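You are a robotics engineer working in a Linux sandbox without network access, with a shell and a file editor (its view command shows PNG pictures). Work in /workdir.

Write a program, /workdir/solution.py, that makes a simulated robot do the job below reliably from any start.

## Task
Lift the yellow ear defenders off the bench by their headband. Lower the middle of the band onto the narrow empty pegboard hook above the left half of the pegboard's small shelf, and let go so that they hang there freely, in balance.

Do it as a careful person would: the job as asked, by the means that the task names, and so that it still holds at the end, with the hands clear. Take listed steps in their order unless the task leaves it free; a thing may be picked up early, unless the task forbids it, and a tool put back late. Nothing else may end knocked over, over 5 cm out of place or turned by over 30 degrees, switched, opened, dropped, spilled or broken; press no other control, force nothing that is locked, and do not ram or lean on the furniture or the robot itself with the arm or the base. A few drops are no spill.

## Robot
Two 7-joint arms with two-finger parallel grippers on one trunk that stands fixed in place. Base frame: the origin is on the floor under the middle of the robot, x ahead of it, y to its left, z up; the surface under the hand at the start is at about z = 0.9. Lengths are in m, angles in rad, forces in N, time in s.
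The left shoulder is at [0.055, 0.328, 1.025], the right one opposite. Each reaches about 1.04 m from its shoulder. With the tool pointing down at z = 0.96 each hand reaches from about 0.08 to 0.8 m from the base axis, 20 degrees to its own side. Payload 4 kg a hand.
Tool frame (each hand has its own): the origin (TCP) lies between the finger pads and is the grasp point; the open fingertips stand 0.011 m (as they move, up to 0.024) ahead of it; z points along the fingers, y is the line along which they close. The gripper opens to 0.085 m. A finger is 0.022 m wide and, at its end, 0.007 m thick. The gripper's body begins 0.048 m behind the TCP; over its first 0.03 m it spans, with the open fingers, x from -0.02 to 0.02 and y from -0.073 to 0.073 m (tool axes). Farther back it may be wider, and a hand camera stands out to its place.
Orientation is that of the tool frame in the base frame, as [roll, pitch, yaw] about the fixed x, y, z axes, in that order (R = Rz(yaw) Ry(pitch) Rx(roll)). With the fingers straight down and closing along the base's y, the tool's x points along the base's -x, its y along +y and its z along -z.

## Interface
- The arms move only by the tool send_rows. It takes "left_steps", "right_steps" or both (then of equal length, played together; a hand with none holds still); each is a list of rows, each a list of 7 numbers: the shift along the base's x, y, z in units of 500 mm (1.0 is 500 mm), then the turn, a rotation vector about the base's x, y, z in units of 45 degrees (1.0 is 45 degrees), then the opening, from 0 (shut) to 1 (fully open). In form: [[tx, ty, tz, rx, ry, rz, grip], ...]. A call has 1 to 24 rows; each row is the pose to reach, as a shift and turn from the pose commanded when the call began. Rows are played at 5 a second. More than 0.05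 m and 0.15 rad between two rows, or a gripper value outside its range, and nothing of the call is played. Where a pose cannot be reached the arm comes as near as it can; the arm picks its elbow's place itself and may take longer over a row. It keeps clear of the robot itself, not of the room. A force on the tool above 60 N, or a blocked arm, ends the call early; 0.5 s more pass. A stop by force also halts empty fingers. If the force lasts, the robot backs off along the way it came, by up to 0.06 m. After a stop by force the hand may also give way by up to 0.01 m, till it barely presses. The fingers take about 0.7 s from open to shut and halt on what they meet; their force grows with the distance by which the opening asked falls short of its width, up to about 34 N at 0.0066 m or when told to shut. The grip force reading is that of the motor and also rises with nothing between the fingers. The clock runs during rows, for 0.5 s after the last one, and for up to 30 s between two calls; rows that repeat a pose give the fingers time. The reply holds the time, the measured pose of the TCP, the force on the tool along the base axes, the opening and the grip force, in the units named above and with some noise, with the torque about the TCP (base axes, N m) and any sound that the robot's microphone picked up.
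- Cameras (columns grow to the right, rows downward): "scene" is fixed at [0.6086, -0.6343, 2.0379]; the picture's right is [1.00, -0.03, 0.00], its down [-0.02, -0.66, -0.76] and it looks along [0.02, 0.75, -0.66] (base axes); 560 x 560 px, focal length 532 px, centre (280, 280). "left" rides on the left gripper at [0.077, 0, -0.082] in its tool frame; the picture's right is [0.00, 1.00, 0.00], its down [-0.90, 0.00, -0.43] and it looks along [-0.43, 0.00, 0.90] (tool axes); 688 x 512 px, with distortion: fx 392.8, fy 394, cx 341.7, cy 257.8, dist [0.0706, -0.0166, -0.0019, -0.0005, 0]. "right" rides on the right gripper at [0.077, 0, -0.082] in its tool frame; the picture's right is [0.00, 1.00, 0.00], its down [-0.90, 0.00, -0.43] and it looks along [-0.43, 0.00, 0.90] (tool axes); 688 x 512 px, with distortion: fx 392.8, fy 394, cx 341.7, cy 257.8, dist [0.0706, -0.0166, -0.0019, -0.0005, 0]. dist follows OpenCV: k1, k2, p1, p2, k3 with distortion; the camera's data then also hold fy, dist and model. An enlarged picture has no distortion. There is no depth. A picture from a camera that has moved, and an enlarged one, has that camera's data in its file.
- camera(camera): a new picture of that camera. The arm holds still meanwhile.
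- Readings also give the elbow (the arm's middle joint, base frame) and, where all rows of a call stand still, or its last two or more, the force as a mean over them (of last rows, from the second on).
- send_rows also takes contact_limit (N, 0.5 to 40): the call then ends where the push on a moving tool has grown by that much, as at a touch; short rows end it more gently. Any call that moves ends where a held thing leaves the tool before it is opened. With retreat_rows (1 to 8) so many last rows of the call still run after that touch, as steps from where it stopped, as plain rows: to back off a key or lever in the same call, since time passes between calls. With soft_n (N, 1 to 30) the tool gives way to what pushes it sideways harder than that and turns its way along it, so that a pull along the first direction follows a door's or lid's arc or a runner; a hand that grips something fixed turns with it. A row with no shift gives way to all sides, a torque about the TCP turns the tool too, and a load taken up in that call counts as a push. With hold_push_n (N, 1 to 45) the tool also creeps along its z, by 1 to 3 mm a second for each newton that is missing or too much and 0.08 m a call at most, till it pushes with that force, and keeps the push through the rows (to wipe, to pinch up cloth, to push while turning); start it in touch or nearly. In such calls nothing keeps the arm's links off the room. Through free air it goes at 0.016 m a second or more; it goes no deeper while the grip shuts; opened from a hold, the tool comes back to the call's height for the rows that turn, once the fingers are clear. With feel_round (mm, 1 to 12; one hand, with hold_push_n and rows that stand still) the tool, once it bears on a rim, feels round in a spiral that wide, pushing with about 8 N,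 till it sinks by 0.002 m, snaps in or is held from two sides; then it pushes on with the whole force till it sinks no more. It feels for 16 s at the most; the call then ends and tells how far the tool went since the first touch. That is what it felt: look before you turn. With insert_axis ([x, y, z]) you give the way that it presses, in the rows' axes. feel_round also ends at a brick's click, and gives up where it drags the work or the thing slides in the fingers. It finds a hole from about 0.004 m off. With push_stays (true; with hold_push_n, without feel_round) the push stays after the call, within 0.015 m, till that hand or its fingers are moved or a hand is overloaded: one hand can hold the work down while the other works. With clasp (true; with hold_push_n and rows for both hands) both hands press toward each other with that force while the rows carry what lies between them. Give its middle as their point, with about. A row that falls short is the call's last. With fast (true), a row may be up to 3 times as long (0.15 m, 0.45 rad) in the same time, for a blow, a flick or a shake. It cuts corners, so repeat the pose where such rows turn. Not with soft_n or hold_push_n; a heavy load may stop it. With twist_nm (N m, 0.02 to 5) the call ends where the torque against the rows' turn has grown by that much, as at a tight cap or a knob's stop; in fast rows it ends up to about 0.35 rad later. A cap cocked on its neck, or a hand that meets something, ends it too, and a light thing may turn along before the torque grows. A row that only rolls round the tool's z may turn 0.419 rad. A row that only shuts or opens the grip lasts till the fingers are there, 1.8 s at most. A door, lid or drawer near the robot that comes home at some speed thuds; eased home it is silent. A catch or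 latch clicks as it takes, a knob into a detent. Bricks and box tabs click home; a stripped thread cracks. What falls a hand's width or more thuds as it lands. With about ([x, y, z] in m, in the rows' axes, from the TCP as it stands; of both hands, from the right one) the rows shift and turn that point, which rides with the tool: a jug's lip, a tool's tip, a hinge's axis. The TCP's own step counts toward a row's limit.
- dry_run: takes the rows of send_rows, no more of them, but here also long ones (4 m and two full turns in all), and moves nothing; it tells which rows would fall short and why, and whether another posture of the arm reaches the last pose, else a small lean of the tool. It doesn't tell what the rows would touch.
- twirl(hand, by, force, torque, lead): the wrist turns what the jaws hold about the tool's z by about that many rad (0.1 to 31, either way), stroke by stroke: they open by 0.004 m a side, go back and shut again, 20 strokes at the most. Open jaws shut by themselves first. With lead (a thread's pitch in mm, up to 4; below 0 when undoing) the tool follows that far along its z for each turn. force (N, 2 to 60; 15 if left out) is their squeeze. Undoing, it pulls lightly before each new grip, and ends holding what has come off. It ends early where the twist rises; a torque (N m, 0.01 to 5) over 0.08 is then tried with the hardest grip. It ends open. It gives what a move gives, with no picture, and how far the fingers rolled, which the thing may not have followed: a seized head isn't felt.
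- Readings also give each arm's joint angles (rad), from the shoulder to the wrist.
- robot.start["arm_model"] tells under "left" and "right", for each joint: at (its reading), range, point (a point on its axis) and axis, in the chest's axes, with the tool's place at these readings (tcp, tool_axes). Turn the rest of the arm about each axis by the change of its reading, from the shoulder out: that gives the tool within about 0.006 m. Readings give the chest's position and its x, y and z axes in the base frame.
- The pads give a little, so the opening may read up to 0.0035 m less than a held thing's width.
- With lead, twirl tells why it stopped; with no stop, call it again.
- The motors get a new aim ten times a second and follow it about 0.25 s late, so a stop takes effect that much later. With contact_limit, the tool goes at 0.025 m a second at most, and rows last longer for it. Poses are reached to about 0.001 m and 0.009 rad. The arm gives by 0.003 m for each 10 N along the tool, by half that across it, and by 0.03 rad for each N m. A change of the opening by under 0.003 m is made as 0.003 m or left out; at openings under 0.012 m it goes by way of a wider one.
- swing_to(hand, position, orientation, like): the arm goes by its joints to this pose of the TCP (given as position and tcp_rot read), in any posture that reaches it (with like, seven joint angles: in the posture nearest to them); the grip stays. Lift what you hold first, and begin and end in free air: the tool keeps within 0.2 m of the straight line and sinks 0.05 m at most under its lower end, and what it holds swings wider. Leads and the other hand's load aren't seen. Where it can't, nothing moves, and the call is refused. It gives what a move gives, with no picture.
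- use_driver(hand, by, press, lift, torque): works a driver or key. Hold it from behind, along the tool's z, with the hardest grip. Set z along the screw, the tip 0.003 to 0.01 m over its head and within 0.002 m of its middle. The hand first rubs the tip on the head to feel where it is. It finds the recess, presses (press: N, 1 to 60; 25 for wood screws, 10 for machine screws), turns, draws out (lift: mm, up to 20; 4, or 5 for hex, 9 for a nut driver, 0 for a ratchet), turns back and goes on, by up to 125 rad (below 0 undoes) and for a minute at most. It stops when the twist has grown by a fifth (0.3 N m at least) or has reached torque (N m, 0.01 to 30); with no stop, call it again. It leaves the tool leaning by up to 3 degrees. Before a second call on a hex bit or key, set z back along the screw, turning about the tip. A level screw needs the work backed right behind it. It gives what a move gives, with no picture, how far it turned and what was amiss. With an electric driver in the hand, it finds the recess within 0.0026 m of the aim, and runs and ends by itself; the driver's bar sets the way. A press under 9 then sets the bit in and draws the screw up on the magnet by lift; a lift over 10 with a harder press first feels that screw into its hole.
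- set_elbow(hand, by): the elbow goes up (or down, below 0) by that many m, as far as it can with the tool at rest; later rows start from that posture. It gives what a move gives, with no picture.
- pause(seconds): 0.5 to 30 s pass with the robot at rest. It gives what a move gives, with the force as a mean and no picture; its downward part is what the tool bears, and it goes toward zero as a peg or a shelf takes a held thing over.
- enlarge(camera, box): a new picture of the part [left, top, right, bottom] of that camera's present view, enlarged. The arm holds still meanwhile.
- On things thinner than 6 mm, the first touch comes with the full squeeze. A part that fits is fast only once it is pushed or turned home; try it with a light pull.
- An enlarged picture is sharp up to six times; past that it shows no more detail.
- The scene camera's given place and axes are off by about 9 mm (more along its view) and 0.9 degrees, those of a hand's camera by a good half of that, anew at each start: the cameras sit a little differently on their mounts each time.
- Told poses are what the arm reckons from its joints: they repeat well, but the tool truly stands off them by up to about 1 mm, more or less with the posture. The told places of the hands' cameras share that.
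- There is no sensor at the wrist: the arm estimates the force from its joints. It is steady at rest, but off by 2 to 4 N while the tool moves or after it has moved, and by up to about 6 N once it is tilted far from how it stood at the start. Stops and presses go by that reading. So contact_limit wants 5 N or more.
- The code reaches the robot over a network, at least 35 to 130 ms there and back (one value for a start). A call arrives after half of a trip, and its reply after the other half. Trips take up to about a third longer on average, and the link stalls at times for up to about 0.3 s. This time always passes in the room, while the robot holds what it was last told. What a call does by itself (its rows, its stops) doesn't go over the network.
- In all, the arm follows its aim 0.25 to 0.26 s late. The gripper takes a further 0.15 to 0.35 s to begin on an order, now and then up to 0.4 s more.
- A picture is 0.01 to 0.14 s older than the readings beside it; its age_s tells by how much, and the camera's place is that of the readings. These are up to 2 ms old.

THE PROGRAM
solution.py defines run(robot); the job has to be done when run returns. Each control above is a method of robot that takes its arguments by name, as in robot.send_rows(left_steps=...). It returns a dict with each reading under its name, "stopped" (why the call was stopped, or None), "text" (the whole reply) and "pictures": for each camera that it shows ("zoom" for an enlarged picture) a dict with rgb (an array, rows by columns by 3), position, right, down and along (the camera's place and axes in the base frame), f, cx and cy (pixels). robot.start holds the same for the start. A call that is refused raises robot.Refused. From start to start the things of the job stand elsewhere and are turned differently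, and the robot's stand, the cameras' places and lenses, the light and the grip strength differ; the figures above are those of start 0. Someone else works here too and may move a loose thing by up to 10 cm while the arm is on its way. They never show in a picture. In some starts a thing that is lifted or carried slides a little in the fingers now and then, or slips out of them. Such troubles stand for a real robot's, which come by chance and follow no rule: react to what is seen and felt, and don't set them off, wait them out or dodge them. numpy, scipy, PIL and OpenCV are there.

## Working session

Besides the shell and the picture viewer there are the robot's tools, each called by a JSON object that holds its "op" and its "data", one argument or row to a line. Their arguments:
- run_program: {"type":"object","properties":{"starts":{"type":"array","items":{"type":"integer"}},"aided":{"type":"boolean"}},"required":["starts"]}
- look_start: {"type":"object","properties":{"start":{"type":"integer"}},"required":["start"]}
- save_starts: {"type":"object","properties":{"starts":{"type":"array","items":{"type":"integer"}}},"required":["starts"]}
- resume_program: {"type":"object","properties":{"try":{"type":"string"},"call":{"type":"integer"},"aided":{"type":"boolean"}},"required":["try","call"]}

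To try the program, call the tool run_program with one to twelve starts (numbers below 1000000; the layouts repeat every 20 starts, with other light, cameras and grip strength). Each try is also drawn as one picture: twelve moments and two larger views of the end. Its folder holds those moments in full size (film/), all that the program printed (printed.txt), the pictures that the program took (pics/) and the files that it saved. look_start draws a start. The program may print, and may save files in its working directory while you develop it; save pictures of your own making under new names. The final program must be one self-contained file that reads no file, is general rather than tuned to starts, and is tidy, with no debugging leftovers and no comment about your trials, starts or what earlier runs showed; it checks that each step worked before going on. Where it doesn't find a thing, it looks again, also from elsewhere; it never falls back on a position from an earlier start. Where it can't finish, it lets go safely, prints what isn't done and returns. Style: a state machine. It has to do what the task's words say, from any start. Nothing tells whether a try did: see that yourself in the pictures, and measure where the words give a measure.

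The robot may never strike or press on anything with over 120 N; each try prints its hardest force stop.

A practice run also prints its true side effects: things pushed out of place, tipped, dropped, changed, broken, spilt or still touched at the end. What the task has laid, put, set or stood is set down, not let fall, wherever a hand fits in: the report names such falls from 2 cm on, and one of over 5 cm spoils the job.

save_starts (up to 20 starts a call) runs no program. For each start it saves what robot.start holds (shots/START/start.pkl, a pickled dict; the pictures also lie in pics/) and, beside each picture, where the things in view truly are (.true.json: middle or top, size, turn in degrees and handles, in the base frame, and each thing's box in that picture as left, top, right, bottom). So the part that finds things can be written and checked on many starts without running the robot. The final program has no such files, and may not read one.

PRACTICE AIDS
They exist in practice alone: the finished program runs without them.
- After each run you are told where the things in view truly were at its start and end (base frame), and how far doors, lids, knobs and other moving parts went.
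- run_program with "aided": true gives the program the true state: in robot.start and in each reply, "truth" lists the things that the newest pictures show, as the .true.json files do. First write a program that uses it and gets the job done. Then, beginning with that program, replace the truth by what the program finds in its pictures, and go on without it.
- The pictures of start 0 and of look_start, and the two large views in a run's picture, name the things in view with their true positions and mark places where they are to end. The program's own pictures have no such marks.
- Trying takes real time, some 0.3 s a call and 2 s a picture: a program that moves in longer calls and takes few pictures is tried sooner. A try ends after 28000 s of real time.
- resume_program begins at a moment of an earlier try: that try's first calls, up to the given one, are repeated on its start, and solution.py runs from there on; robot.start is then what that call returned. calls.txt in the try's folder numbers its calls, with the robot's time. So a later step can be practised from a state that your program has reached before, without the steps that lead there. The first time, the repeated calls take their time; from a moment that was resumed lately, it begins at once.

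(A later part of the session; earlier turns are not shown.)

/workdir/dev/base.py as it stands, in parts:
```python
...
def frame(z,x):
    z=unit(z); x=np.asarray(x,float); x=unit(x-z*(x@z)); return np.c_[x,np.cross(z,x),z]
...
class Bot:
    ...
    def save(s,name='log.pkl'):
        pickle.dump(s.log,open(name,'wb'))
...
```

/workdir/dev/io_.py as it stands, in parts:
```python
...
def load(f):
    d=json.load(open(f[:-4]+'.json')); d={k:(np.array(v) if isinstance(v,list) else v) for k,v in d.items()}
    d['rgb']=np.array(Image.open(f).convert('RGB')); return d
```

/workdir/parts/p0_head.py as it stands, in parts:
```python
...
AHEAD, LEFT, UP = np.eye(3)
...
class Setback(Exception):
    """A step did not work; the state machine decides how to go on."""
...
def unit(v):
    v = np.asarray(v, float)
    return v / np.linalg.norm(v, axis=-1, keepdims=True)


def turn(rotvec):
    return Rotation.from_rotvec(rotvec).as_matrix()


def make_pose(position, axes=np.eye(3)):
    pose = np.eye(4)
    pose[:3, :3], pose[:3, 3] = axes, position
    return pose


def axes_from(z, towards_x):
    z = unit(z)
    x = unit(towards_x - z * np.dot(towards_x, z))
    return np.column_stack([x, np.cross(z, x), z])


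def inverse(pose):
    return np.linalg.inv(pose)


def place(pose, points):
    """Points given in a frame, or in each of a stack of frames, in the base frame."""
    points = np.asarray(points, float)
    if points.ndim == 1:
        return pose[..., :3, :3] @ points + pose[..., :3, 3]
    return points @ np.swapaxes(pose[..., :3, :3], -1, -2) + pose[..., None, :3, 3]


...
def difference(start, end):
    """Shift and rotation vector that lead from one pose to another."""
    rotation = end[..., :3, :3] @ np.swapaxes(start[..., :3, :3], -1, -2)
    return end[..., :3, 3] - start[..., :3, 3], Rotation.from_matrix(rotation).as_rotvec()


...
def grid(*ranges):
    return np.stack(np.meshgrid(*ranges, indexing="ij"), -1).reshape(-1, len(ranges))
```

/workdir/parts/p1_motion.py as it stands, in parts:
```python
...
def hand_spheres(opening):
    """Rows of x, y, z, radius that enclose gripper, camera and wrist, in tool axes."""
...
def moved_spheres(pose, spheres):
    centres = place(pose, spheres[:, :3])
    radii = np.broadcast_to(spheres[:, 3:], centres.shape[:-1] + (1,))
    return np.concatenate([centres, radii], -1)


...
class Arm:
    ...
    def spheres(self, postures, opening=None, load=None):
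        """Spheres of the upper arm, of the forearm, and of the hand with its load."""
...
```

{"op": "run_program", "data": {
  "starts": [1,5,6,10,15,16],
  "aided": true
}}

```text
start 1: the program ran to its end; ended at 83 s after 42 calls; force stops 0; side effects: none; picture: runs/005_start1/film.png
truly, at the start (base frame, m): ear defenders middle [0.67, -0.054, 0.941], turned 80.0 degrees; bottom second west pegboard hook top [0.828, 0.064, 1.603], turned -90.0 degrees; copper rivet middle [0.351, 0.322, 0.908], turned 90.0 degrees; copper rivet middle [0.35, 0.361, 0.908], turned 90.0 degrees; parts tray middle [0.33, 0.32, 0.909], turned -90.0 degrees; copper rivet middle [0.351, 0.28, 0.908], turned 90.0 degrees; rope length middle [0.43, -0.32, 0.905]; copper rivet middle [0.309, 0.318, 0.908], turned 90.0 degrees; copper rivet middle [0.309, 0.361, 0.908], turned 90.0 degrees; copper rivet middle [0.308, 0.281, 0.908], turned 90.0 degrees; rope length middle [0.29, -0.32, 0.905]; rivet press ram middle [0.55, 0.16, 1.079], slid to -0.0 (shut 0.0, open 0.066); rope end sealer power switch middle [0.57, -0.212, 0.945], turned to -0.0 degrees (shut 0.0, open 90.0); salt-crusted hinge middle [0.37, 0.54, 0.914], turned -90.0 degrees; rivet press lever middle [0.605, 0.16, 1.263], turned to -0.0 degrees (shut 0.0, open 76.0); leather strap middle [0.443, 0.07, 0.902], turned -92.0 degrees
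truly, at the end (base frame, m): ear defenders middle [0.67, -0.054, 0.941], turned 80.0 degrees; bottom second west pegboard hook top [0.828, 0.064, 1.603], turned -90.0 degrees; rivet press lever middle [0.605, 0.16, 1.263], turned to -0.0 degrees (shut 0.0, open 76.0); rivet press ram middle [0.55, 0.16, 1.079], slid to -0.0 (shut 0.0, open 0.066); rope end sealer power switch middle [0.57, -0.212, 0.945], turned to -0.0 degrees (shut 0.0, open 90.0); leather strap middle [0.443, 0.07, 0.902], turned -92.0 degrees; rope length middle [0.43, -0.32, 0.905]; rope length middle [0.29, -0.32, 0.905]; copper rivet middle [0.351, 0.28, 0.908], turned 90.0 degrees
truly, parts that move: rivet press ram slides from 0 (shut) to 66 (open) mm: -0 at the start, -0 to -0 on the way, -0 at the end; rope end sealer power switch turns from 0 (shut) to 90 (open) degrees: -0 at the start, -0 to -0 on the way, -0 at the end; rivet press lever turns from 0 (shut) to 76 (open) degrees: -0 at the start, -0 to -0 on the way, -0 at the end
far left (0.33, 0.3, 1.48) [-1.19 -0.44 -0.17  1.35 -1.36  1.49 -2.26] cpu 0.1 sim 4.9
far left (0.33, 0.12, 1.55) [-1.31 -0.52 -0.45  0.9  -1.29  1.42 -2.8 ] cpu 0.1 sim 2.7
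far left (0.36, 0.25, 1.66) [-1.32 -0.37 -0.67  0.6  -0.76  1.43 -1.46] cpu 0.1 sim 5.8
far right (0.33, -0.3, 1.48) [-1.2  -0.44 -0.17  1.35 -1.37  1.49 -2.26] cpu 0.1 sim 4.9
far right (0.36, -0.2, 1.66) [-1.4  -0.38 -0.86  0.48 -0.65  1.45 -1.6 ] cpu 0.1 sim 3.2
near left [0.59  0.214 1.6  ] [-0.51  0.18 -0.65  1.36 -1.96  0.52  1.99] cpu 0.1 sim 13.5
near left [0.59  0.014 1.65 ] [1.08 0.37 0.8  0.65 0.45 0.8  0.17] cpu 0.3 sim 9.8
bench left (0.3, 0.1, 1.38) [ 1.52 -0.07  0.9   1.11  0.01  1.64  2.09] cpu 0.1 sim 8.2
near right [ 0.59  -0.186  1.57 ] [ 0.67  0.29  0.91  1.43 -2.25  1.14  1.81] cpu 0.1 sim 18.8
bench right (0.33, -0.25, 1.35) [ 1.73 -0.32  0.64  1.37 -2.59 -1.6   0.44] cpu 0.1 sim 11.4

start 5: the program ran to its end; ended at 81 s after 42 calls; force stops 0; side effects: none; picture: runs/005_start5/film.png
truly, at the start (base frame, m): ear defenders middle [0.666, -0.003, 0.941], turned -13.0 degrees; bottom second west pegboard hook top [0.828, 0.064, 1.603], turned -90.0 degrees; copper rivet middle [0.351, 0.322, 0.908], turned 90.0 degrees; copper rivet middle [0.35, 0.361, 0.908], turned 90.0 degrees; parts tray middle [0.33, 0.32, 0.909], turned -90.0 degrees; copper rivet middle [0.351, 0.28, 0.908], turned 90.0 degrees; rope length middle [0.43, -0.32, 0.905]; copper rivet middle [0.309, 0.318, 0.908], turned 90.0 degrees; copper rivet middle [0.309, 0.361, 0.908], turned 90.0 degrees; copper rivet middle [0.308, 0.281, 0.908], turned 90.0 degrees; rope length middle [0.29, -0.32, 0.905]; rivet press ram middle [0.55, 0.16, 1.079], slid to -0.0 (shut 0.0, open 0.066); rope end sealer power switch middle [0.57, -0.212, 0.945], turned to -0.0 degrees (shut 0.0, open 90.0); salt-crusted hinge middle [0.37, 0.54, 0.914], turned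 -90.0 degrees; leather strap middle [0.29, 0.127, 0.902], turned -92.0 degrees; rivet press lever middle [0.605, 0.16, 1.263], turned to -0.0 degrees (shut 0.0, open 76.0)
truly, at the end (base frame, m): ear defenders middle [0.666, -0.003, 0.941], turned -13.0 degrees; bottom second west pegboard hook top [0.828, 0.064, 1.603], turned -90.0 degrees; rivet press lever middle [0.605, 0.16, 1.263], turned to -0.0 degrees (shut 0.0, open 76.0); rivet press ram middle [0.55, 0.16, 1.079], slid to -0.0 (shut 0.0, open 0.066); rope end sealer power switch middle [0.57, -0.212, 0.945], turned to -0.0 degrees (shut 0.0, open 90.0); rope length middle [0.43, -0.32, 0.905]; leather strap middle [0.29, 0.127, 0.902], turned -92.0 degrees; rope length middle [0.29, -0.32, 0.905]; copper rivet middle [0.351, 0.28, 0.908], turned 90.0 degrees
truly, parts that move: rivet press ram slides from 0 (shut) to 66 (open) mm: -0 at the start, -0 to -0 on the way, -0 at the end; rope end sealer power switch turns from 0 (shut) to 90 (open) degrees: -0 at the start, -0 to -0 on the way, -0 at the end; rivet press lever turns from 0 (shut) to 76 (open) degrees: -0 at the start, -0 to -0 on the way, -0 at the end; ultrasonic cleaner lid turns from 0 (shut) to 100 (open) degrees: -0 at the start, -0 to -0 on the way, -0 at the end
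far left (0.33, 0.3, 1.48) [-1.19 -0.44 -0.17  1.35 -1.36  1.48 -2.26] cpu 0.1 sim 4.9
far left (0.33, 0.12, 1.55) [-1.31 -0.52 -0.44  0.91 -1.3   1.42 -2.8 ] cpu 0.1 sim 2.5
far left (0.36, 0.25, 1.66) [-1.3  -0.36 -0.68  0.6  -0.74  1.42 -1.46] cpu 0.1 sim 5.7
far right (0.33, -0.3, 1.48) [-1.2  -0.44 -0.17  1.34 -1.36  1.49 -2.26] cpu 0.1 sim 4.7
far right (0.36, -0.2, 1.66) [-1.39 -0.37 -0.88  0.48 -0.64  1.45 -1.6 ] cpu 0.1 sim 3.1
near left [0.59  0.214 1.6  ] [-0.49  0.18 -0.63  1.37 -1.96  0.53  1.98] cpu 0.1 sim 13.2
near left [0.59  0.014 1.65 ] [1.08 0.38 0.82 0.65 0.42 0.8  0.19] cpu 0.3 sim 9.7
bench left (0.3, 0.1, 1.38) [ 1.53 -0.07  0.92  1.1   0.01  1.64  2.09] cpu 0.1 sim 8.0
near right [ 0.59  -0.186  1.57 ] [ 0.67  0.29  0.91  1.43 -2.25  1.13  1.82] cpu 0.1 sim 18.1
bench right (0.33, -0.25, 1.35) [ 1.72 -0.32  0.63  1.37 -2.6  -1.59  0.44] cpu 0.1 sim 11.3

start 6: the program ran to its end; ended at 75 s after 39 calls; force stops 0; side effects: none; picture: runs/005_start6/film.png
truly, at the start (base frame, m): ear defenders middle [0.602, 0.022, 0.941], turned 179.0 degrees; bottom second west pegboard hook top [0.828, 0.114, 1.603], turned -90.0 degrees; rivet press ram middle [0.55, 0.21, 1.079], slid to -0.0 (shut 0.0, open 0.066); copper rivet middle [0.351, 0.33, 0.908], turned 90.0 degrees; copper rivet middle [0.351, 0.372, 0.908], turned 90.0 degrees; copper rivet middle [0.308, 0.331, 0.908], turned 90.0 degrees; parts tray middle [0.33, 0.37, 0.909], turned -90.0 degrees; copper rivet middle [0.309, 0.368, 0.908], turned 90.0 degrees; copper rivet middle [0.35, 0.411, 0.908], turned 90.0 degrees; rope length middle [0.43, -0.27, 0.905]; copper rivet middle [0.309, 0.411, 0.908], turned 90.0 degrees; rope length middle [0.29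, -0.27, 0.905]; rivet press lever middle [0.605, 0.21, 1.263], turned to -0.0 degrees (shut 0.0, open 76.0); leather strap middle [0.423, 0.12, 0.902], turned -92.0 degrees; rope end sealer power switch middle [0.57, -0.162, 0.945], turned to -0.0 degrees (shut 0.0, open 90.0); ultrasonic cleaner start button middle [0.535, 0.55, 0.95], slid to -0.0 (shut 0.0, open 0.004)
truly, at the end (base frame, m): ear defenders middle [0.602, 0.022, 0.941], turned 179.0 degrees; bottom second west pegboard hook top [0.828, 0.114, 1.603], turned -90.0 degrees; rivet press lever middle [0.605, 0.21, 1.263], turned to -0.0 degrees (shut 0.0, open 76.0); rivet press ram middle [0.55, 0.21, 1.079], slid to -0.0 (shut 0.0, open 0.066); rope end sealer power switch middle [0.57, -0.162, 0.945], turned to -0.0 degrees (shut 0.0, open 90.0); rope length middle [0.43, -0.27, 0.905]; leather strap middle [0.423, 0.12, 0.902], turned -92.0 degrees; rope length middle [0.29, -0.27, 0.905]
truly, parts that move: rivet press ram slides from 0 (shut) to 66 (open) mm: -0 at the start, -0 to -0 on the way, -0 at the end; rivet press lever turns from 0 (shut) to 76 (open) degrees: -0 at the start, -0 to -0 on the way, -0 at the end; rope end sealer power switch turns from 0 (shut) to 90 (open) degrees: -0 at the start, -0 to -0 on the way, -0 at the end; ultrasonic cleaner start button slides from 0 (shut) to 4 (open) mm: -0 at the start, -0 to -0 on the way, -0 at the end
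far left (0.33, 0.3, 1.48) [-1.19 -0.44 -0.17  1.34 -1.36  1.48 -2.26] cpu 0.1 sim 4.8
far left (0.33, 0.12, 1.55) [-1.31 -0.52 -0.45  0.9  -1.28  1.42 -2.8 ] cpu 0.1 sim 2.4
far left (0.36, 0.25, 1.66) [-1.33 -0.37 -0.66  0.59 -0.78  1.44 -1.46] cpu 0.1 sim 5.5
far right (0.33, -0.3, 1.48) [-1.2  -0.44 -0.17  1.34 -1.36  1.5  -2.26] cpu 0.1 sim 4.5
far right (0.36, -0.2, 1.66) [-1.38 -0.38 -0.88  0.48 -0.62  1.44 -1.6 ] cpu 0.1 sim 3.0
near left [0.59  0.264 1.6  ] [-0.65  0.19 -0.67  1.36 -1.88  0.63  1.88] cpu 0.1 sim 12.6
near left [0.59  0.064 1.65 ] [-1.97 -0.4  -1.82  0.76 -0.18  0.68  0.53] cpu 0.0 sim 6.6
bench left (0.3, 0.1, 1.38) [-1.29 -0.03 -1.67  1.06 -0.17  1.65  2.24] cpu 0.3 sim 7.6
near right [ 0.59  -0.136  1.57 ] [ 0.79  0.3   0.9   1.42 -2.29  1.02  1.87] cpu 0.1 sim 17.7
bench right (0.33, -0.25, 1.35) [ 1.73 -0.32  0.64  1.37 -2.59 -1.6   0.44] cpu 0.1 sim 9.8

start 10: the program ran to its end; ended at 70 s after 39 calls; force stops 0; side effects: none; picture: runs/005_start10/film.png
truly, at the start (base frame, m): ear defenders middle [0.568, -0.025, 0.941], turned 106.0 degrees; bottom second west pegboard hook top [0.828, 0.064, 1.603], turned -90.0 degrees; copper rivet middle [0.351, 0.322, 0.908], turned 90.0 degrees; copper rivet middle [0.35, 0.361, 0.908], turned 90.0 degrees; parts tray middle [0.33, 0.32, 0.909], turned -90.0 degrees; copper rivet middle [0.351, 0.28, 0.908], turned 90.0 degrees; rope length middle [0.43, -0.32, 0.905]; copper rivet middle [0.309, 0.318, 0.908], turned 90.0 degrees; copper rivet middle [0.309, 0.361, 0.908], turned 90.0 degrees; copper rivet middle [0.308, 0.281, 0.908], turned 90.0 degrees; rope length middle [0.29, -0.32, 0.905]; rivet press ram middle [0.55, 0.16, 1.079], slid to -0.0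 (shut 0.0, open 0.066); rope end sealer power switch middle [0.57, -0.212, 0.945], turned to -0.0 degrees (shut 0.0, open 90.0); salt-crusted hinge middle [0.37, 0.54, 0.914], turned -90.0 degrees; rivet press lever middle [0.605, 0.16, 1.263], turned to -0.0 degrees (shut 0.0, open 76.0); leather strap middle [0.413, 0.07, 0.902], turned -92.0 degrees
truly, at the end (base frame, m): ear defenders middle [0.568, -0.025, 0.941], turned 106.0 degrees; bottom second west pegboard hook top [0.828, 0.064, 1.603], turned -90.0 degrees; rivet press lever middle [0.605, 0.16, 1.263], turned to -0.0 degrees (shut 0.0, open 76.0); rivet press ram middle [0.55, 0.16, 1.079], slid to -0.0 (shut 0.0, open 0.066); rope end sealer power switch middle [0.57, -0.212, 0.945], turned to -0.0 degrees (shut 0.0, open 90.0); rope length middle [0.43, -0.32, 0.905]; leather strap middle [0.413, 0.07, 0.902], turned -92.0 degrees; rope length middle [0.29, -0.32, 0.905]; copper rivet middle [0.351, 0.28, 0.908], turned 90.0 degrees
truly, parts that move: rivet press ram slides from 0 (shut) to 66 (open) mm: -0 at the start, -0 to -0 on the way, -0 at the end; rope end sealer power switch turns from 0 (shut) to 90 (open) degrees: -0 at the start, -0 to -0 on the way, -0 at the end; rivet press lever turns from 0 (shut) to 76 (open) degrees: -0 at the start, -0 to -0 on the way, -0 at the end; ultrasonic cleaner lid turns from 0 (shut) to 100 (open) degrees: -0 at the start, -0 to -0 on the way, -0 at the end
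far left (0.33, 0.3, 1.48) [-1.19 -0.44 -0.17  1.35 -1.36  1.49 -2.26] cpu 0.1 sim 4.9
far left (0.33, 0.12, 1.55) [-1.31 -0.52 -0.45  0.9  -1.29  1.42 -2.8 ] cpu 0.1 sim 2.4
far left (0.36, 0.25, 1.66) [-1.31 -0.38 -0.65  0.62 -0.78  1.42 -1.44] cpu 0.1 sim 5.5
far right (0.33, -0.3, 1.48) [-1.2  -0.44 -0.17  1.35 -1.37  1.49 -2.26] cpu 0.1 sim 4.6
far right (0.36, -0.2, 1.66) [-1.38 -0.38 -0.87  0.49 -0.63  1.44 -1.6 ] cpu 0.1 sim 3.1
near left [0.59  0.214 1.6  ] [-0.49  0.18 -0.62  1.36 -1.96  0.53  1.98] cpu 0.1 sim 13.1
near left [0.59  0.014 1.65 ] [1.08 0.37 0.81 0.65 0.43 0.8  0.18] cpu 0.2 sim 9.7
bench left (0.3, 0.1, 1.38) [ 1.56 -0.07  0.94  1.1   0.01  1.64  2.09] cpu 0.1 sim 8.1
near [ 0.59  -0.186  1.57 ] the right arm finds no free way
bench right (0.33, -0.25, 1.35) [-1.08  0.52 -1.99  1.16  0.34  1.64  2.47] cpu 0.1 sim 5.9

start 15: the program ran to its end; ended at 77 s after 39 calls; force stops 0; side effects: none; picture: runs/005_start15/film.png
truly, at the start (base frame, m): ear defenders middle [0.539, -0.003, 0.941], turned 79.0 degrees; bottom second west pegboard hook top [0.828, 0.114, 1.603], turned -90.0 degrees; rivet press ram middle [0.55, 0.21, 1.079], slid to -0.0 (shut 0.0, open 0.066); copper rivet middle [0.351, 0.33, 0.908], turned 90.0 degrees; copper rivet middle [0.351, 0.372, 0.908], turned 90.0 degrees; copper rivet middle [0.308, 0.331, 0.908], turned 90.0 degrees; parts tray middle [0.33, 0.37, 0.909], turned -90.0 degrees; copper rivet middle [0.309, 0.368, 0.908], turned 90.0 degrees; copper rivet middle [0.35, 0.411, 0.908], turned 90.0 degrees; rope length middle [0.43, -0.27, 0.905]; copper rivet middle [0.309, 0.411, 0.908], turned 90.0 degrees; rope length middle [0.29, -0.27, 0.905]; rivet press lever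 middle [0.605, 0.21, 1.263], turned to -0.0 degrees (shut 0.0, open 76.0); leather strap middle [0.394, 0.12, 0.902], turned -92.0 degrees; rope end sealer power switch middle [0.57, -0.162, 0.945], turned to -0.0 degrees (shut 0.0, open 90.0); ultrasonic cleaner start button middle [0.535, 0.55, 0.95], slid to -0.0 (shut 0.0, open 0.004)
truly, at the end (base frame, m): ear defenders middle [0.539, -0.003, 0.941], turned 79.0 degrees; bottom second west pegboard hook top [0.828, 0.114, 1.603], turned -90.0 degrees; rivet press lever middle [0.605, 0.21, 1.263], turned to -0.0 degrees (shut 0.0, open 76.0); rivet press ram middle [0.55, 0.21, 1.079], slid to -0.0 (shut 0.0, open 0.066); rope end sealer power switch middle [0.57, -0.162, 0.945], turned to -0.0 degrees (shut 0.0, open 90.0); rope length middle [0.43, -0.27, 0.905]; rope length middle [0.29, -0.27, 0.905]; leather strap middle [0.394, 0.12, 0.902], turned -92.0 degrees
truly, parts that move: rivet press ram slides from 0 (shut) to 66 (open) mm: -0 at the start, -0 to -0 on the way, -0 at the end; rivet press lever turns from 0 (shut) to 76 (open) degrees: -0 at the start, -0 to -0 on the way, -0 at the end; rope end sealer power switch turns from 0 (shut) to 90 (open) degrees: -0 at the start, -0 to -0 on the way, -0 at the end; ultrasonic cleaner start button slides from 0 (shut) to 4 (open) mm: -0 at the start, -0 to -0 on the way, -0 at the end
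far left (0.33, 0.3, 1.48) [-1.2  -0.44 -0.17  1.34 -1.36  1.49 -2.26] cpu 0.1 sim 4.9
far left (0.33, 0.12, 1.55) [-1.31 -0.52 -0.44  0.91 -1.3   1.42 -2.8 ] cpu 0.1 sim 2.5
far left (0.36, 0.25, 1.66) [-1.32 -0.38 -0.64  0.62 -0.8   1.42 -1.44] cpu 0.1 sim 5.6
far right (0.33, -0.3, 1.48) [-1.2  -0.44 -0.17  1.35 -1.37  1.49 -2.26] cpu 0.1 sim 4.8
far right (0.36, -0.2, 1.66) [-1.39 -0.37 -0.88  0.48 -0.63  1.45 -1.6 ] cpu 0.1 sim 3.1
near left [0.59  0.264 1.6  ] [-0.65  0.18 -0.67  1.36 -1.88  0.63  1.88] cpu 0.1 sim 13.0
near left [0.59  0.064 1.65 ] [-1.98 -0.4  -1.82  0.75 -0.18  0.69  0.52] cpu 0.0 sim 6.6
bench left (0.3, 0.1, 1.38) [-1.35 -0.03 -1.75  1.05 -0.16  1.66  2.24] cpu 0.3 sim 7.7
near right [ 0.59  -0.136  1.57 ] [ 0.78  0.3   0.9   1.42 -2.28  1.02  1.86] cpu 0.1 sim 18.3
bench right (0.33, -0.25, 1.35) [ 1.72 -0.32  0.64  1.37 -2.59 -1.59  0.44] cpu 0.1 sim 10.1

start 16: the program ran to its end; ended at 79 s after 42 calls; force stops 0; side effects: none; picture: runs/005_start16/film.png
truly, at the start (base frame, m): ear defenders middle [0.562, -0.009, 0.941], turned 118.0 degrees; bottom second west pegboard hook top [0.828, 0.064, 1.603], turned -90.0 degrees; copper rivet middle [0.351, 0.322, 0.908], turned 90.0 degrees; copper rivet middle [0.35, 0.361, 0.908], turned 90.0 degrees; parts tray middle [0.33, 0.32, 0.909], turned -90.0 degrees; copper rivet middle [0.351, 0.28, 0.908], turned 90.0 degrees; rope length middle [0.43, -0.32, 0.905]; copper rivet middle [0.309, 0.318, 0.908], turned 90.0 degrees; copper rivet middle [0.309, 0.361, 0.908], turned 90.0 degrees; copper rivet middle [0.308, 0.281, 0.908], turned 90.0 degrees; rope length middle [0.29, -0.32, 0.905]; rivet press ram middle [0.55, 0.16, 1.079], slid to -0.0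 (shut 0.0, open 0.066); ultrasonic cleaner start button middle [0.535, 0.5, 0.95], slid to -0.0 (shut 0.0, open 0.004); rope end sealer power switch middle [0.57, -0.212, 0.945], turned to -0.0 degrees (shut 0.0, open 90.0); salt-crusted hinge middle [0.37, 0.54, 0.914], turned -90.0 degrees; rivet press lever middle [0.605, 0.16, 1.263], turned to -0.0 degrees (shut 0.0, open 76.0)
truly, at the end (base frame, m): ear defenders middle [0.562, -0.009, 0.941], turned 118.0 degrees; bottom second west pegboard hook top [0.828, 0.064, 1.603], turned -90.0 degrees; rivet press lever middle [0.605, 0.16, 1.263], turned to -0.0 degrees (shut 0.0, open 76.0); rivet press ram middle [0.55, 0.16, 1.079], slid to -0.0 (shut 0.0, open 0.066); rope end sealer power switch middle [0.57, -0.212, 0.945], turned to -0.0 degrees (shut 0.0, open 90.0); rope length middle [0.43, -0.32, 0.905]; rope length middle [0.29, -0.32, 0.905]; copper rivet middle [0.351, 0.28, 0.908], turned 90.0 degrees
truly, parts that move: rivet press ram slides from 0 (shut) to 66 (open) mm: -0 at the start, -0 to -0 on the way, -0 at the end; ultrasonic cleaner start button slides from 0 (shut) to 4 (open) mm: -0 at the start, -0 to -0 on the way, -0 at the end; rope end sealer power switch turns from 0 (shut) to 90 (open) degrees: -0 at the start, -0 to -0 on the way, -0 at the end; rivet press lever turns from 0 (shut) to 76 (open) degrees: -0 at the start, -0 to -0 on the way, -0 at the end; ultrasonic cleaner lid turns from 0 (shut) to 100 (open) degrees: -0 at the start, -0 to -0 on the way, -0 at the end
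far left (0.33, 0.3, 1.48) [-1.2  -0.44 -0.17  1.35 -1.37  1.49 -2.26] cpu 0.1 sim 4.8
far left (0.33, 0.12, 1.55) [-1.31 -0.52 -0.44  0.91 -1.29  1.42 -2.8 ] cpu 0.1 sim 2.4
far left (0.36, 0.25, 1.66) [-1.33 -0.37 -0.66  0.6  -0.78  1.43 -1.45] cpu 0.1 sim 5.4
far right (0.33, -0.3, 1.48) [-1.2  -0.44 -0.17  1.35 -1.36  1.49 -2.26] cpu 0.1 sim 4.5
far right (0.36, -0.2, 1.66) [-1.4  -0.37 -0.87  0.47 -0.65  1.45 -1.59] cpu 0.1 sim 3.1
near left [0.59  0.214 1.6  ] [-0.5   0.18 -0.63  1.37 -1.98  0.52  1.99] cpu 0.1 sim 12.9
near left [0.59  0.014 1.65 ] [1.07 0.37 0.8  0.65 0.43 0.8  0.18] cpu 0.3 sim 9.4
bench left (0.3, 0.1, 1.38) [ 1.52 -0.07  0.91  1.1   0.01  1.64  2.09] cpu 0.1 sim 7.8
near right [ 0.59  -0.186  1.57 ] [ 0.67  0.29  0.91  1.43 -2.25  1.14  1.81] cpu 0.1 sim 17.5
bench right (0.33, -0.25, 1.35) [ 1.73 -0.32  0.64  1.37 -2.59 -1.6   0.44] cpu 0.1 sim 10.9
```

```bash
cd /workdir/dev; python3 -c "
import pickle,numpy as np
from PIL import Image
log,st=pickle.load(open('../runs/005_start16/views.pkl','rb'))
ims=[l[2]['rgb'] for l in log]; ims+= [ims[0]*0]*(12-len(ims))
i=Image.fromarray(np.vstack([np.hstack(ims[k:k+4]) for k in(0,4,8)])); i.resize((i.width*5//8,i.height*5//8),Image.LANCZOS).save('../m0.png')"
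```

```text
(no output)
```

View /workdir/m0.png

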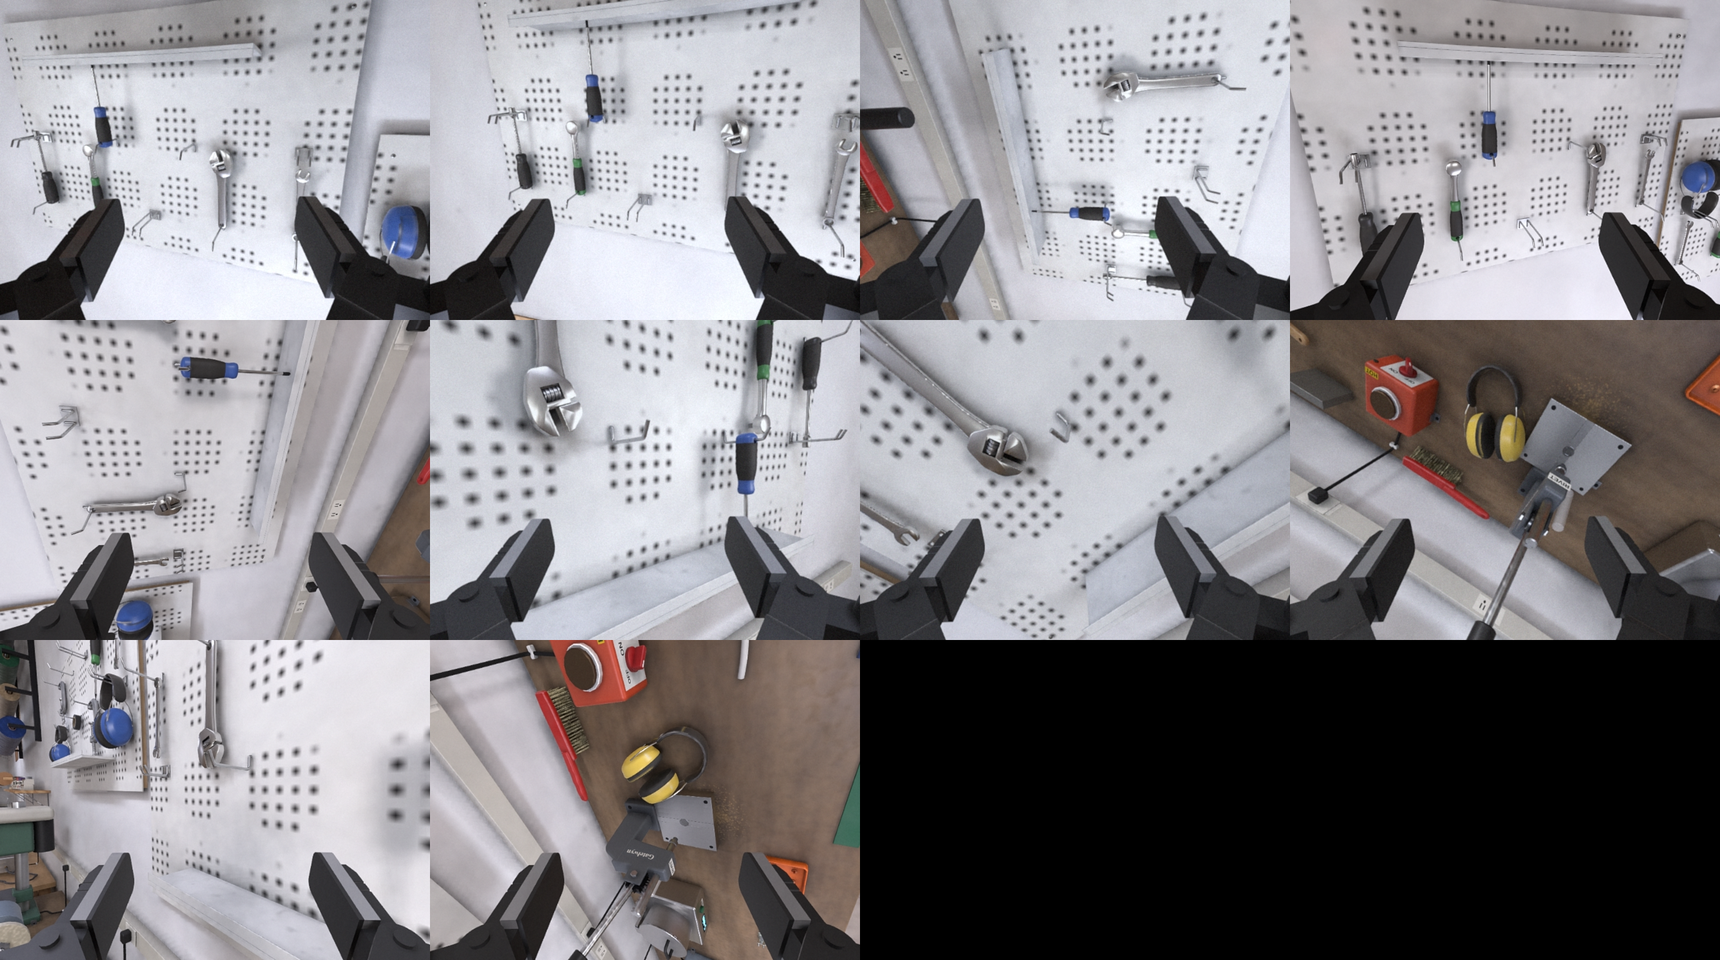

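```bash
cd /workdir/parts && cat > p2_views.py <<'EOF'
# ------------------------------------------------------------------ pictures

class Camera:
    """What is learnt about one camera: how it sits on its mount, and its colour cast."""

    def __init__(self, name):
        self.name = name
        self.mount = np.eye(4)
        self.cast = np.zeros(2)


class View:
    """One picture, free of distortion. `hands` are spheres whose pixels are ignored."""

    def __init__(self, camera, picture, hands):
        self.camera = camera
        axes = np.column_stack([picture["right"], picture["down"], picture["along"]])
        self.told = make_pose(picture["position"], Rotation.from_matrix(axes).as_matrix())
        self.focal = np.array([picture["f"], picture.get("fy", picture["f"])], float)
        self.centre = np.array([picture["cx"], picture["cy"]], float)
        rgb = np.ascontiguousarray(picture["rgb"], np.uint8)
        self.size = np.array(rgb.shape[1::-1])
        valid = np.ones(rgb.shape[:2], np.uint8)
        if "dist" in picture:
            matrix = np.eye(3)
            matrix[:2, :2], matrix[:2, 2] = np.diag(self.focal), self.centre
            rgb, valid = (cv2.undistort(image, matrix, np.array(picture["dist"], float))
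                          for image in (rgb, valid))
        self.valid = cv2.erode(valid, np.ones((7, 7)), borderValue=0) > 0
        self.valid &= ~self._covered_by(hands)
        logs = np.log(cv2.GaussianBlur(rgb.astype(np.float32), (0, 0), 0.7) + 8)
        self.light = logs.mean(2)
        self.raw_tint = -np.diff(logs, axis=2)

    def _covered_by(self, spheres):
        covered = np.zeros(self.size[::-1], np.uint8)
        centres = place(inverse(self.pose), spheres[:, :3])
        angles = np.linspace(0, 2 * np.pi, 16)
        for centre, radius in zip(centres, spheres[:, 3]):
            if centre[2] > radius + 0.005:
                across = axes_from(centre, AHEAD + 0.1 * LEFT)[:, :2]
                rim = centre + radius * np.column_stack([np.cos(angles), np.sin(angles)]) @ across.T
                pixels = rim[:, :2] / rim[:, 2:] * self.focal + self.centre
                cv2.fillConvexPoly(covered, np.clip(pixels, -9999, 9999).astype(np.int32), 1)
        return covered > 0

    @property
    def pose(self):
        return self.told @ self.camera.mount

    @property
    def eye(self):
        return self.pose[:3, 3]

    @property
    def tint(self):
        """Log ratios of red to green and of green to blue; both are zero on grey."""
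        return np.moveaxis(self.raw_tint - self.camera.cast, 2, 0)

    def project(self, points):
        local = (points - self.eye) @ self.pose[:3, :3]
        return local[..., :2] / np.maximum(local[..., 2:], 1e-3) * self.focal + self.centre

    def rays(self, pixels):
        flat = (np.atleast_2d(pixels) - self.centre) / self.focal
        return unit(np.column_stack([flat, np.ones(len(flat))]) @ self.pose[:3, :3].T)

    def pixels_per_metre(self, point):
        return self.focal[0] / max((point - self.eye) @ self.pose[:3, 2], 0.05)

    def read(self, image, pixels):
        """Values of an image at these pixels; NaN where the picture shows nothing."""
        where = np.moveaxis(pixels, -1, 0)[::-1]
        values = ndimage.map_coordinates(image, where, order=1, output=np.float32)
        return np.where(ndimage.map_coordinates(self.valid, where, order=0), values, np.nan)

    def sample(self, image, points):
        return self.read(image, self.project(points))

    def yellow(self):
        red, green = self.tint
        return expit((green - 0.45) / 0.05) * expit((0.42 - red) / 0.04) * expit(red / 0.04)

    def dark_grey(self):
        red, green = self.tint
        return expit((0.16 - np.abs(red + green)) / 0.04) * expit((np.log(125) - self.light) / 0.12)

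    def red(self):
        return expit((self.tint[0] - 0.5) / 0.06)

    def wood(self):
        red, green = self.tint
        return expit((0.17 - np.hypot(red - 0.19, green - 0.19)) / 0.02)


def mean_seen(values, axis=0, least=1):
    """Mean that leaves out NaN; NaN where fewer than `least` values remain."""
    seen = np.isfinite(values)
    count = seen.sum(axis)
    return np.where(count >= least, np.where(seen, values, 0).sum(axis) / np.maximum(count, 1), np.nan)


EOF
cat > p3_board.py <<'EOF'
# ------------------------------------------------------------------ pegboard

def find_holes(view):
    """Pixels of round dark spots."""
    spots = [cv2.GaussianBlur(view.light, (0, 0), 1.8 * s) - cv2.GaussianBlur(view.light, (0, 0), s)
             for s in (2.0, 3.2)]
    strength = np.maximum(*spots)
    gy, gx = np.gradient(strength)
    (gyy, gxy), gxx = np.gradient(gy), np.gradient(gx, axis=1)
    determinant = gxx * gyy - gxy ** 2
    peaks = ((strength == cv2.dilate(strength, np.ones((7, 7)))) & (strength > 0.07)
             & (determinant > 0.15 * (gxx + gyy) ** 2) & ndimage.binary_erosion(view.valid, iterations=8))
    v, u = np.nonzero(peaks)
    du = (gxy * gy - gyy * gx)[peaks] / determinant[peaks]
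    dv = (gxy * gx - gxx * gy)[peaks] / determinant[peaks]
    return np.column_stack([u + np.clip(du, -1, 1), v + np.clip(dv, -1, 1)])


class Board:
    """The pegboard's plane. Fitting it to the holes also calibrates the cameras."""

    def __init__(self):
        self.views, self.holes = [], []
        self.frame = np.eye(4)  # x into the board, y along it to the left, z up

    def add(self, view):
        self.views.append(view)
        self.holes.append(find_holes(view))

    def _spots(self):
        """Each picture's holes as places on the board."""
        spots, to_board = [], inverse(self.frame)
        for view, holes in zip(self.views, self.holes):
            eye, rays = place(to_board, view.eye), view.rays(holes) @ self.frame[:3, :3]
            spots.append((eye - eye[0] * rays / np.maximum(rays[:, :1], 0.05))[:, 1:])
        return spots

    def _matches(self, offset, tolerance):
        """Holes that two pictures share, allowing for one common offset between them."""
        spots, matches = self._spots(), []
        trees = [cKDTree(s) for s in spots]
        for i, j in itertools.combinations(range(len(spots)), 2):
            pairs = trees[i].sparse_distance_matrix(trees[j], offset + tolerance, output_type="ndarray")
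            if len(pairs) < 12:
                continue
            gaps = spots[i][pairs["i"]] - spots[j][pairs["j"]]
            votes = cKDTree(gaps).query_ball_point(gaps, tolerance, return_length=True)
            agree = np.linalg.norm(gaps - gaps[votes.argmax()], axis=1) < tolerance
            if agree.sum() >= 12:
                matches.append((i, j, pairs["i"][agree], pairs["j"][agree]))
        return matches

    def locate(self):
        """Sweep a plane through the room to where the pictures agree best."""
        def shared(distance):
            self.frame = make_pose(distance * AHEAD)
            return sum(len(match[2]) for match in self._matches(0.012, 0.003))

        distances = np.arange(0.65, 1.15, 0.006)
        counts = ndimage.uniform_filter1d([float(shared(d)) for d in distances], 3)
        if shared(distances[counts.argmax()]) < 150:
            raise Setback("the pegboard was not found")
        self.calibrate(0.02)

    def calibrate(self, offset=0.006):
        cameras = list(dict.fromkeys(view.camera for view in self.views))
        spread = np.tile([0.004] * 3 + [0.006] * 3, len(cameras))

        def misfit(x, matches):
            self.frame = make_pose(x[0] * AHEAD, turn(x[1] * UP))
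            for camera, mount in zip(cameras, x[2:].reshape(-1, 6)):
                camera.mount = make_pose(mount[:3], turn(mount[3:]))
            spots = self._spots()
            gaps = [(spots[i][a] - spots[j][b]).ravel() / 0.001 for i, j, a, b in matches]
            return np.concatenate(gaps + [2 * x[2:] / spread])

        x = np.concatenate([[self.frame[0, 3], difference(np.eye(4), self.frame)[1][2]]]
                           + [np.concatenate(difference(np.eye(4), c.mount)) for c in cameras])
        for window, tolerance in ((offset, 0.004), (0.003, 0.003), (0.002, 0.002)):
            matches = self._matches(window, tolerance)
            x = least_squares(misfit, x, args=(matches,), loss="soft_l1", x_scale=0.005, max_nfev=15).x
            errors = np.abs(misfit(x, matches))
        if len(errors) < 300 or np.median(errors) > 0.8:
            raise Setback("the pictures of the pegboard do not agree")
        for camera in cameras:
            self._balance(camera)
        return len(errors), np.median(errors)

    def _balance(self, camera):
        """Take the board between its holes for white."""
        tints = []
        for view, holes in zip(self.views, self.holes):
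            if view.camera is camera:
                u, v = np.clip(holes + 7, 0, view.size - 1).astype(int).T
                tints.append(view.raw_tint[v, u])
        camera.cast = np.median(np.vstack(tints), axis=0)


EOF
cat > ../dev/ns.py <<'EOF'
import glob,pickle,json,time,os
for _f in sorted(glob.glob('/workdir/parts/p*.py')): exec(compile(open(_f).read(),_f,'exec'))
from PIL import Image
np.set_printoptions(precision=4,suppress=True,linewidth=170)
def hands_of(rd):
    return np.vstack([moved_spheres(make_pose(rd[h+'_position'],Rotation.from_euler('xyz',rd[h+'_tcp_rot']).as_matrix()),hand_spheres(rd[h+'_opening'])) for h in('left','right')])
def survey(n):
    log,st=pickle.load(open(f'/workdir/runs/005_start{n}/views.pkl','rb')); cams={h:Camera(h) for h in('left','right')}
    V=[]
    for tag,h,p,rd in log:
        v=View(cams[h],p,hands_of(rd)); v.tag=tag; v.pic=p; V.append(v)
    return V,cams,st
def undist(v):
    p=v.pic
    if 'dist' not in p: return p['rgb'].copy()
    return cv2.undistort(p['rgb'],np.array([[p['f'],0,p['cx']],[0,p['fy'],p['cy']],[0,0,1]]),np.array(p['dist']))
def sheet(ims,cols,scale=1,name='/workdir/m0.png'):
    h=max(i.shape[0] for i in ims); w=max(i.shape[1] for i in ims); W=np.zeros((h*((len(ims)+cols-1)//cols),w*cols,3),np.uint8)
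    for k,i in enumerate(ims):
        if i.ndim==2: i=np.dstack([i]*3)
        W[k//cols*h:][:i.shape[0],k%cols*w:k%cols*w+i.shape[1]]=np.clip(np.nan_to_num(i),0,255)
    Image.fromarray(cv2.resize(W,None,fx=scale,fy=scale,interpolation=cv2.INTER_AREA)).save(name)
EOF
cd ../dev; cat > t5.py <<'EOF'
from ns import *
for n in (1,5,6,10,15,16):
    V,cams,st=survey(n); B=Board(); t=time.time()
    for v in V:
        if v.tag=='far': B.add(v)
    B.locate(); m=lambda:[np.concatenate(difference(np.eye(4),c.mount))*1000 for c in cams.values()]
    print(n,[len(h) for h in B.holes],B.frame[0,3].round(4),B.frame[1,0].round(4),np.round(m(),1).ravel(),round(time.time()-t,1))
    for v in V:
        if v.tag=='near': B.add(v)
    print('   ',B.calibrate(),B.frame[0,3].round(4),B.frame[1,0].round(4),np.round(m(),1).ravel(),[c.cast.round(2) for c in cams.values()])
P=grid([0],np.arange(1.95,1.25,-0.0015),np.arange(0.55,-0.55,-0.0015))[:,[0,2,1]]
ims=[]
for v in B.views[:6]:
    im=np.exp(v.sample(v.light,place(B.frame,P))).reshape(467,-1)-8; ims.append(im)
sheet(ims,2)
EOF
python3 t5.py
```

```text
1 [356, 275, 263, 357, 243] 0.8699 0.0048 [ -7.2   3.6  -7.3  -6.6  10.   -1.5   1.6  -1.5 -24.3 -12.2   0.4   2. ] 0.8
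    (6862, np.float64(0.6405524814249164)) 0.8764 0.0022 [ -3.9   0.9   1.3  -6.9   7.7  -2.1   2.   -9.6 -15.4 -19.4  -2.1   1. ] [array([0.1 , 0.03], dtype=float32), array([ 0.03, -0.  ], dtype=float32)]
5 [359, 273, 266, 352, 242] 0.8721 0.0035 [-5.6  2.3 -4.5 -1.3  4.  -8.2  0.6  4.5 -9.8  0.3 -5.2  4.8] 0.8
    (7114, np.float64(0.6137362927973733)) 0.8775 0.0019 [-3.3  0.2  2.9 -0.8  2.7 -7.4  0.9  0.3 -1.8 -1.7 -7.1  5.3] [array([-0.,  0.], dtype=float32), array([-0.02, -0.04], dtype=float32)]
6 [351, 272, 248, 342, 233] 0.8839 0.0005 [-1.1 -1.   1.6  9.6 -6.4  6.5  3.5 -1.   2.6 -9.4  8.2 -2.8] 0.7
    (7120, np.float64(0.4708820045179474)) 0.8789 0.0016 [-2.1  0.3 -4.4  8.4 -6.4  4.8  3.3  2.7 -3.7 -7.8 10.4 -4.2] [array([0.04, 0.06], dtype=float32), array([-0.03,  0.01], dtype=float32)]
10 [348, 288, 266, 340, 241] 0.8777 0.0083 [ -1.   -0.3 -11.8   4.3  -1.9   6.1   0.6  -1.6   2.9  -8.9  -3.5   5.1] 0.8
    (5966, np.float64(0.38903603433837475)) 0.8801 0.0088 [-0.4 -1.  -8.4  4.5 -1.8  5.8 -0.3 -3.   6.2 -9.5 -3.3  5.3] [array([0.06, 0.02], dtype=float32), array([0.03, 0.01], dtype=float32)]
15 [363, 276, 263, 370, 253] 0.8805 -0.0004 [ 1.4 -4.5 -8.7  6.6 -4.1 -3.9  0.3 -0.6 -5.3 -2.9 -0.7 -2.5] 0.8
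    (7518, np.float64(0.2298802932462346)) 0.88 0.0 [ 1.8 -4.8 -9.2  5.9 -4.7 -3.5  0.2 -0.1 -6.  -2.8 -0.4 -2. ] [array([0.01, 0.  ], dtype=float32), array([ 0.02, -0.01], dtype=float32)]
16 [330, 284, 254, 358, 240] 0.8777 0.0015 [ 1.6  5.4 -4.9  3.   6.1 12.2 -3.2 -1.3 -4.6 -2.3 -5.2  7.7] 0.7
    (7146, np.float64(0.46211596455614234)) 0.878 0.0017 [ 2.6  4.5 -4.5  1.6  5.3  9.8 -3.7 -3.1 -4.5 -4.6 -4.1  4.8] [array([-0.01, -0.03], dtype=float32), array([ 0.01, -0.03], dtype=float32)]
```

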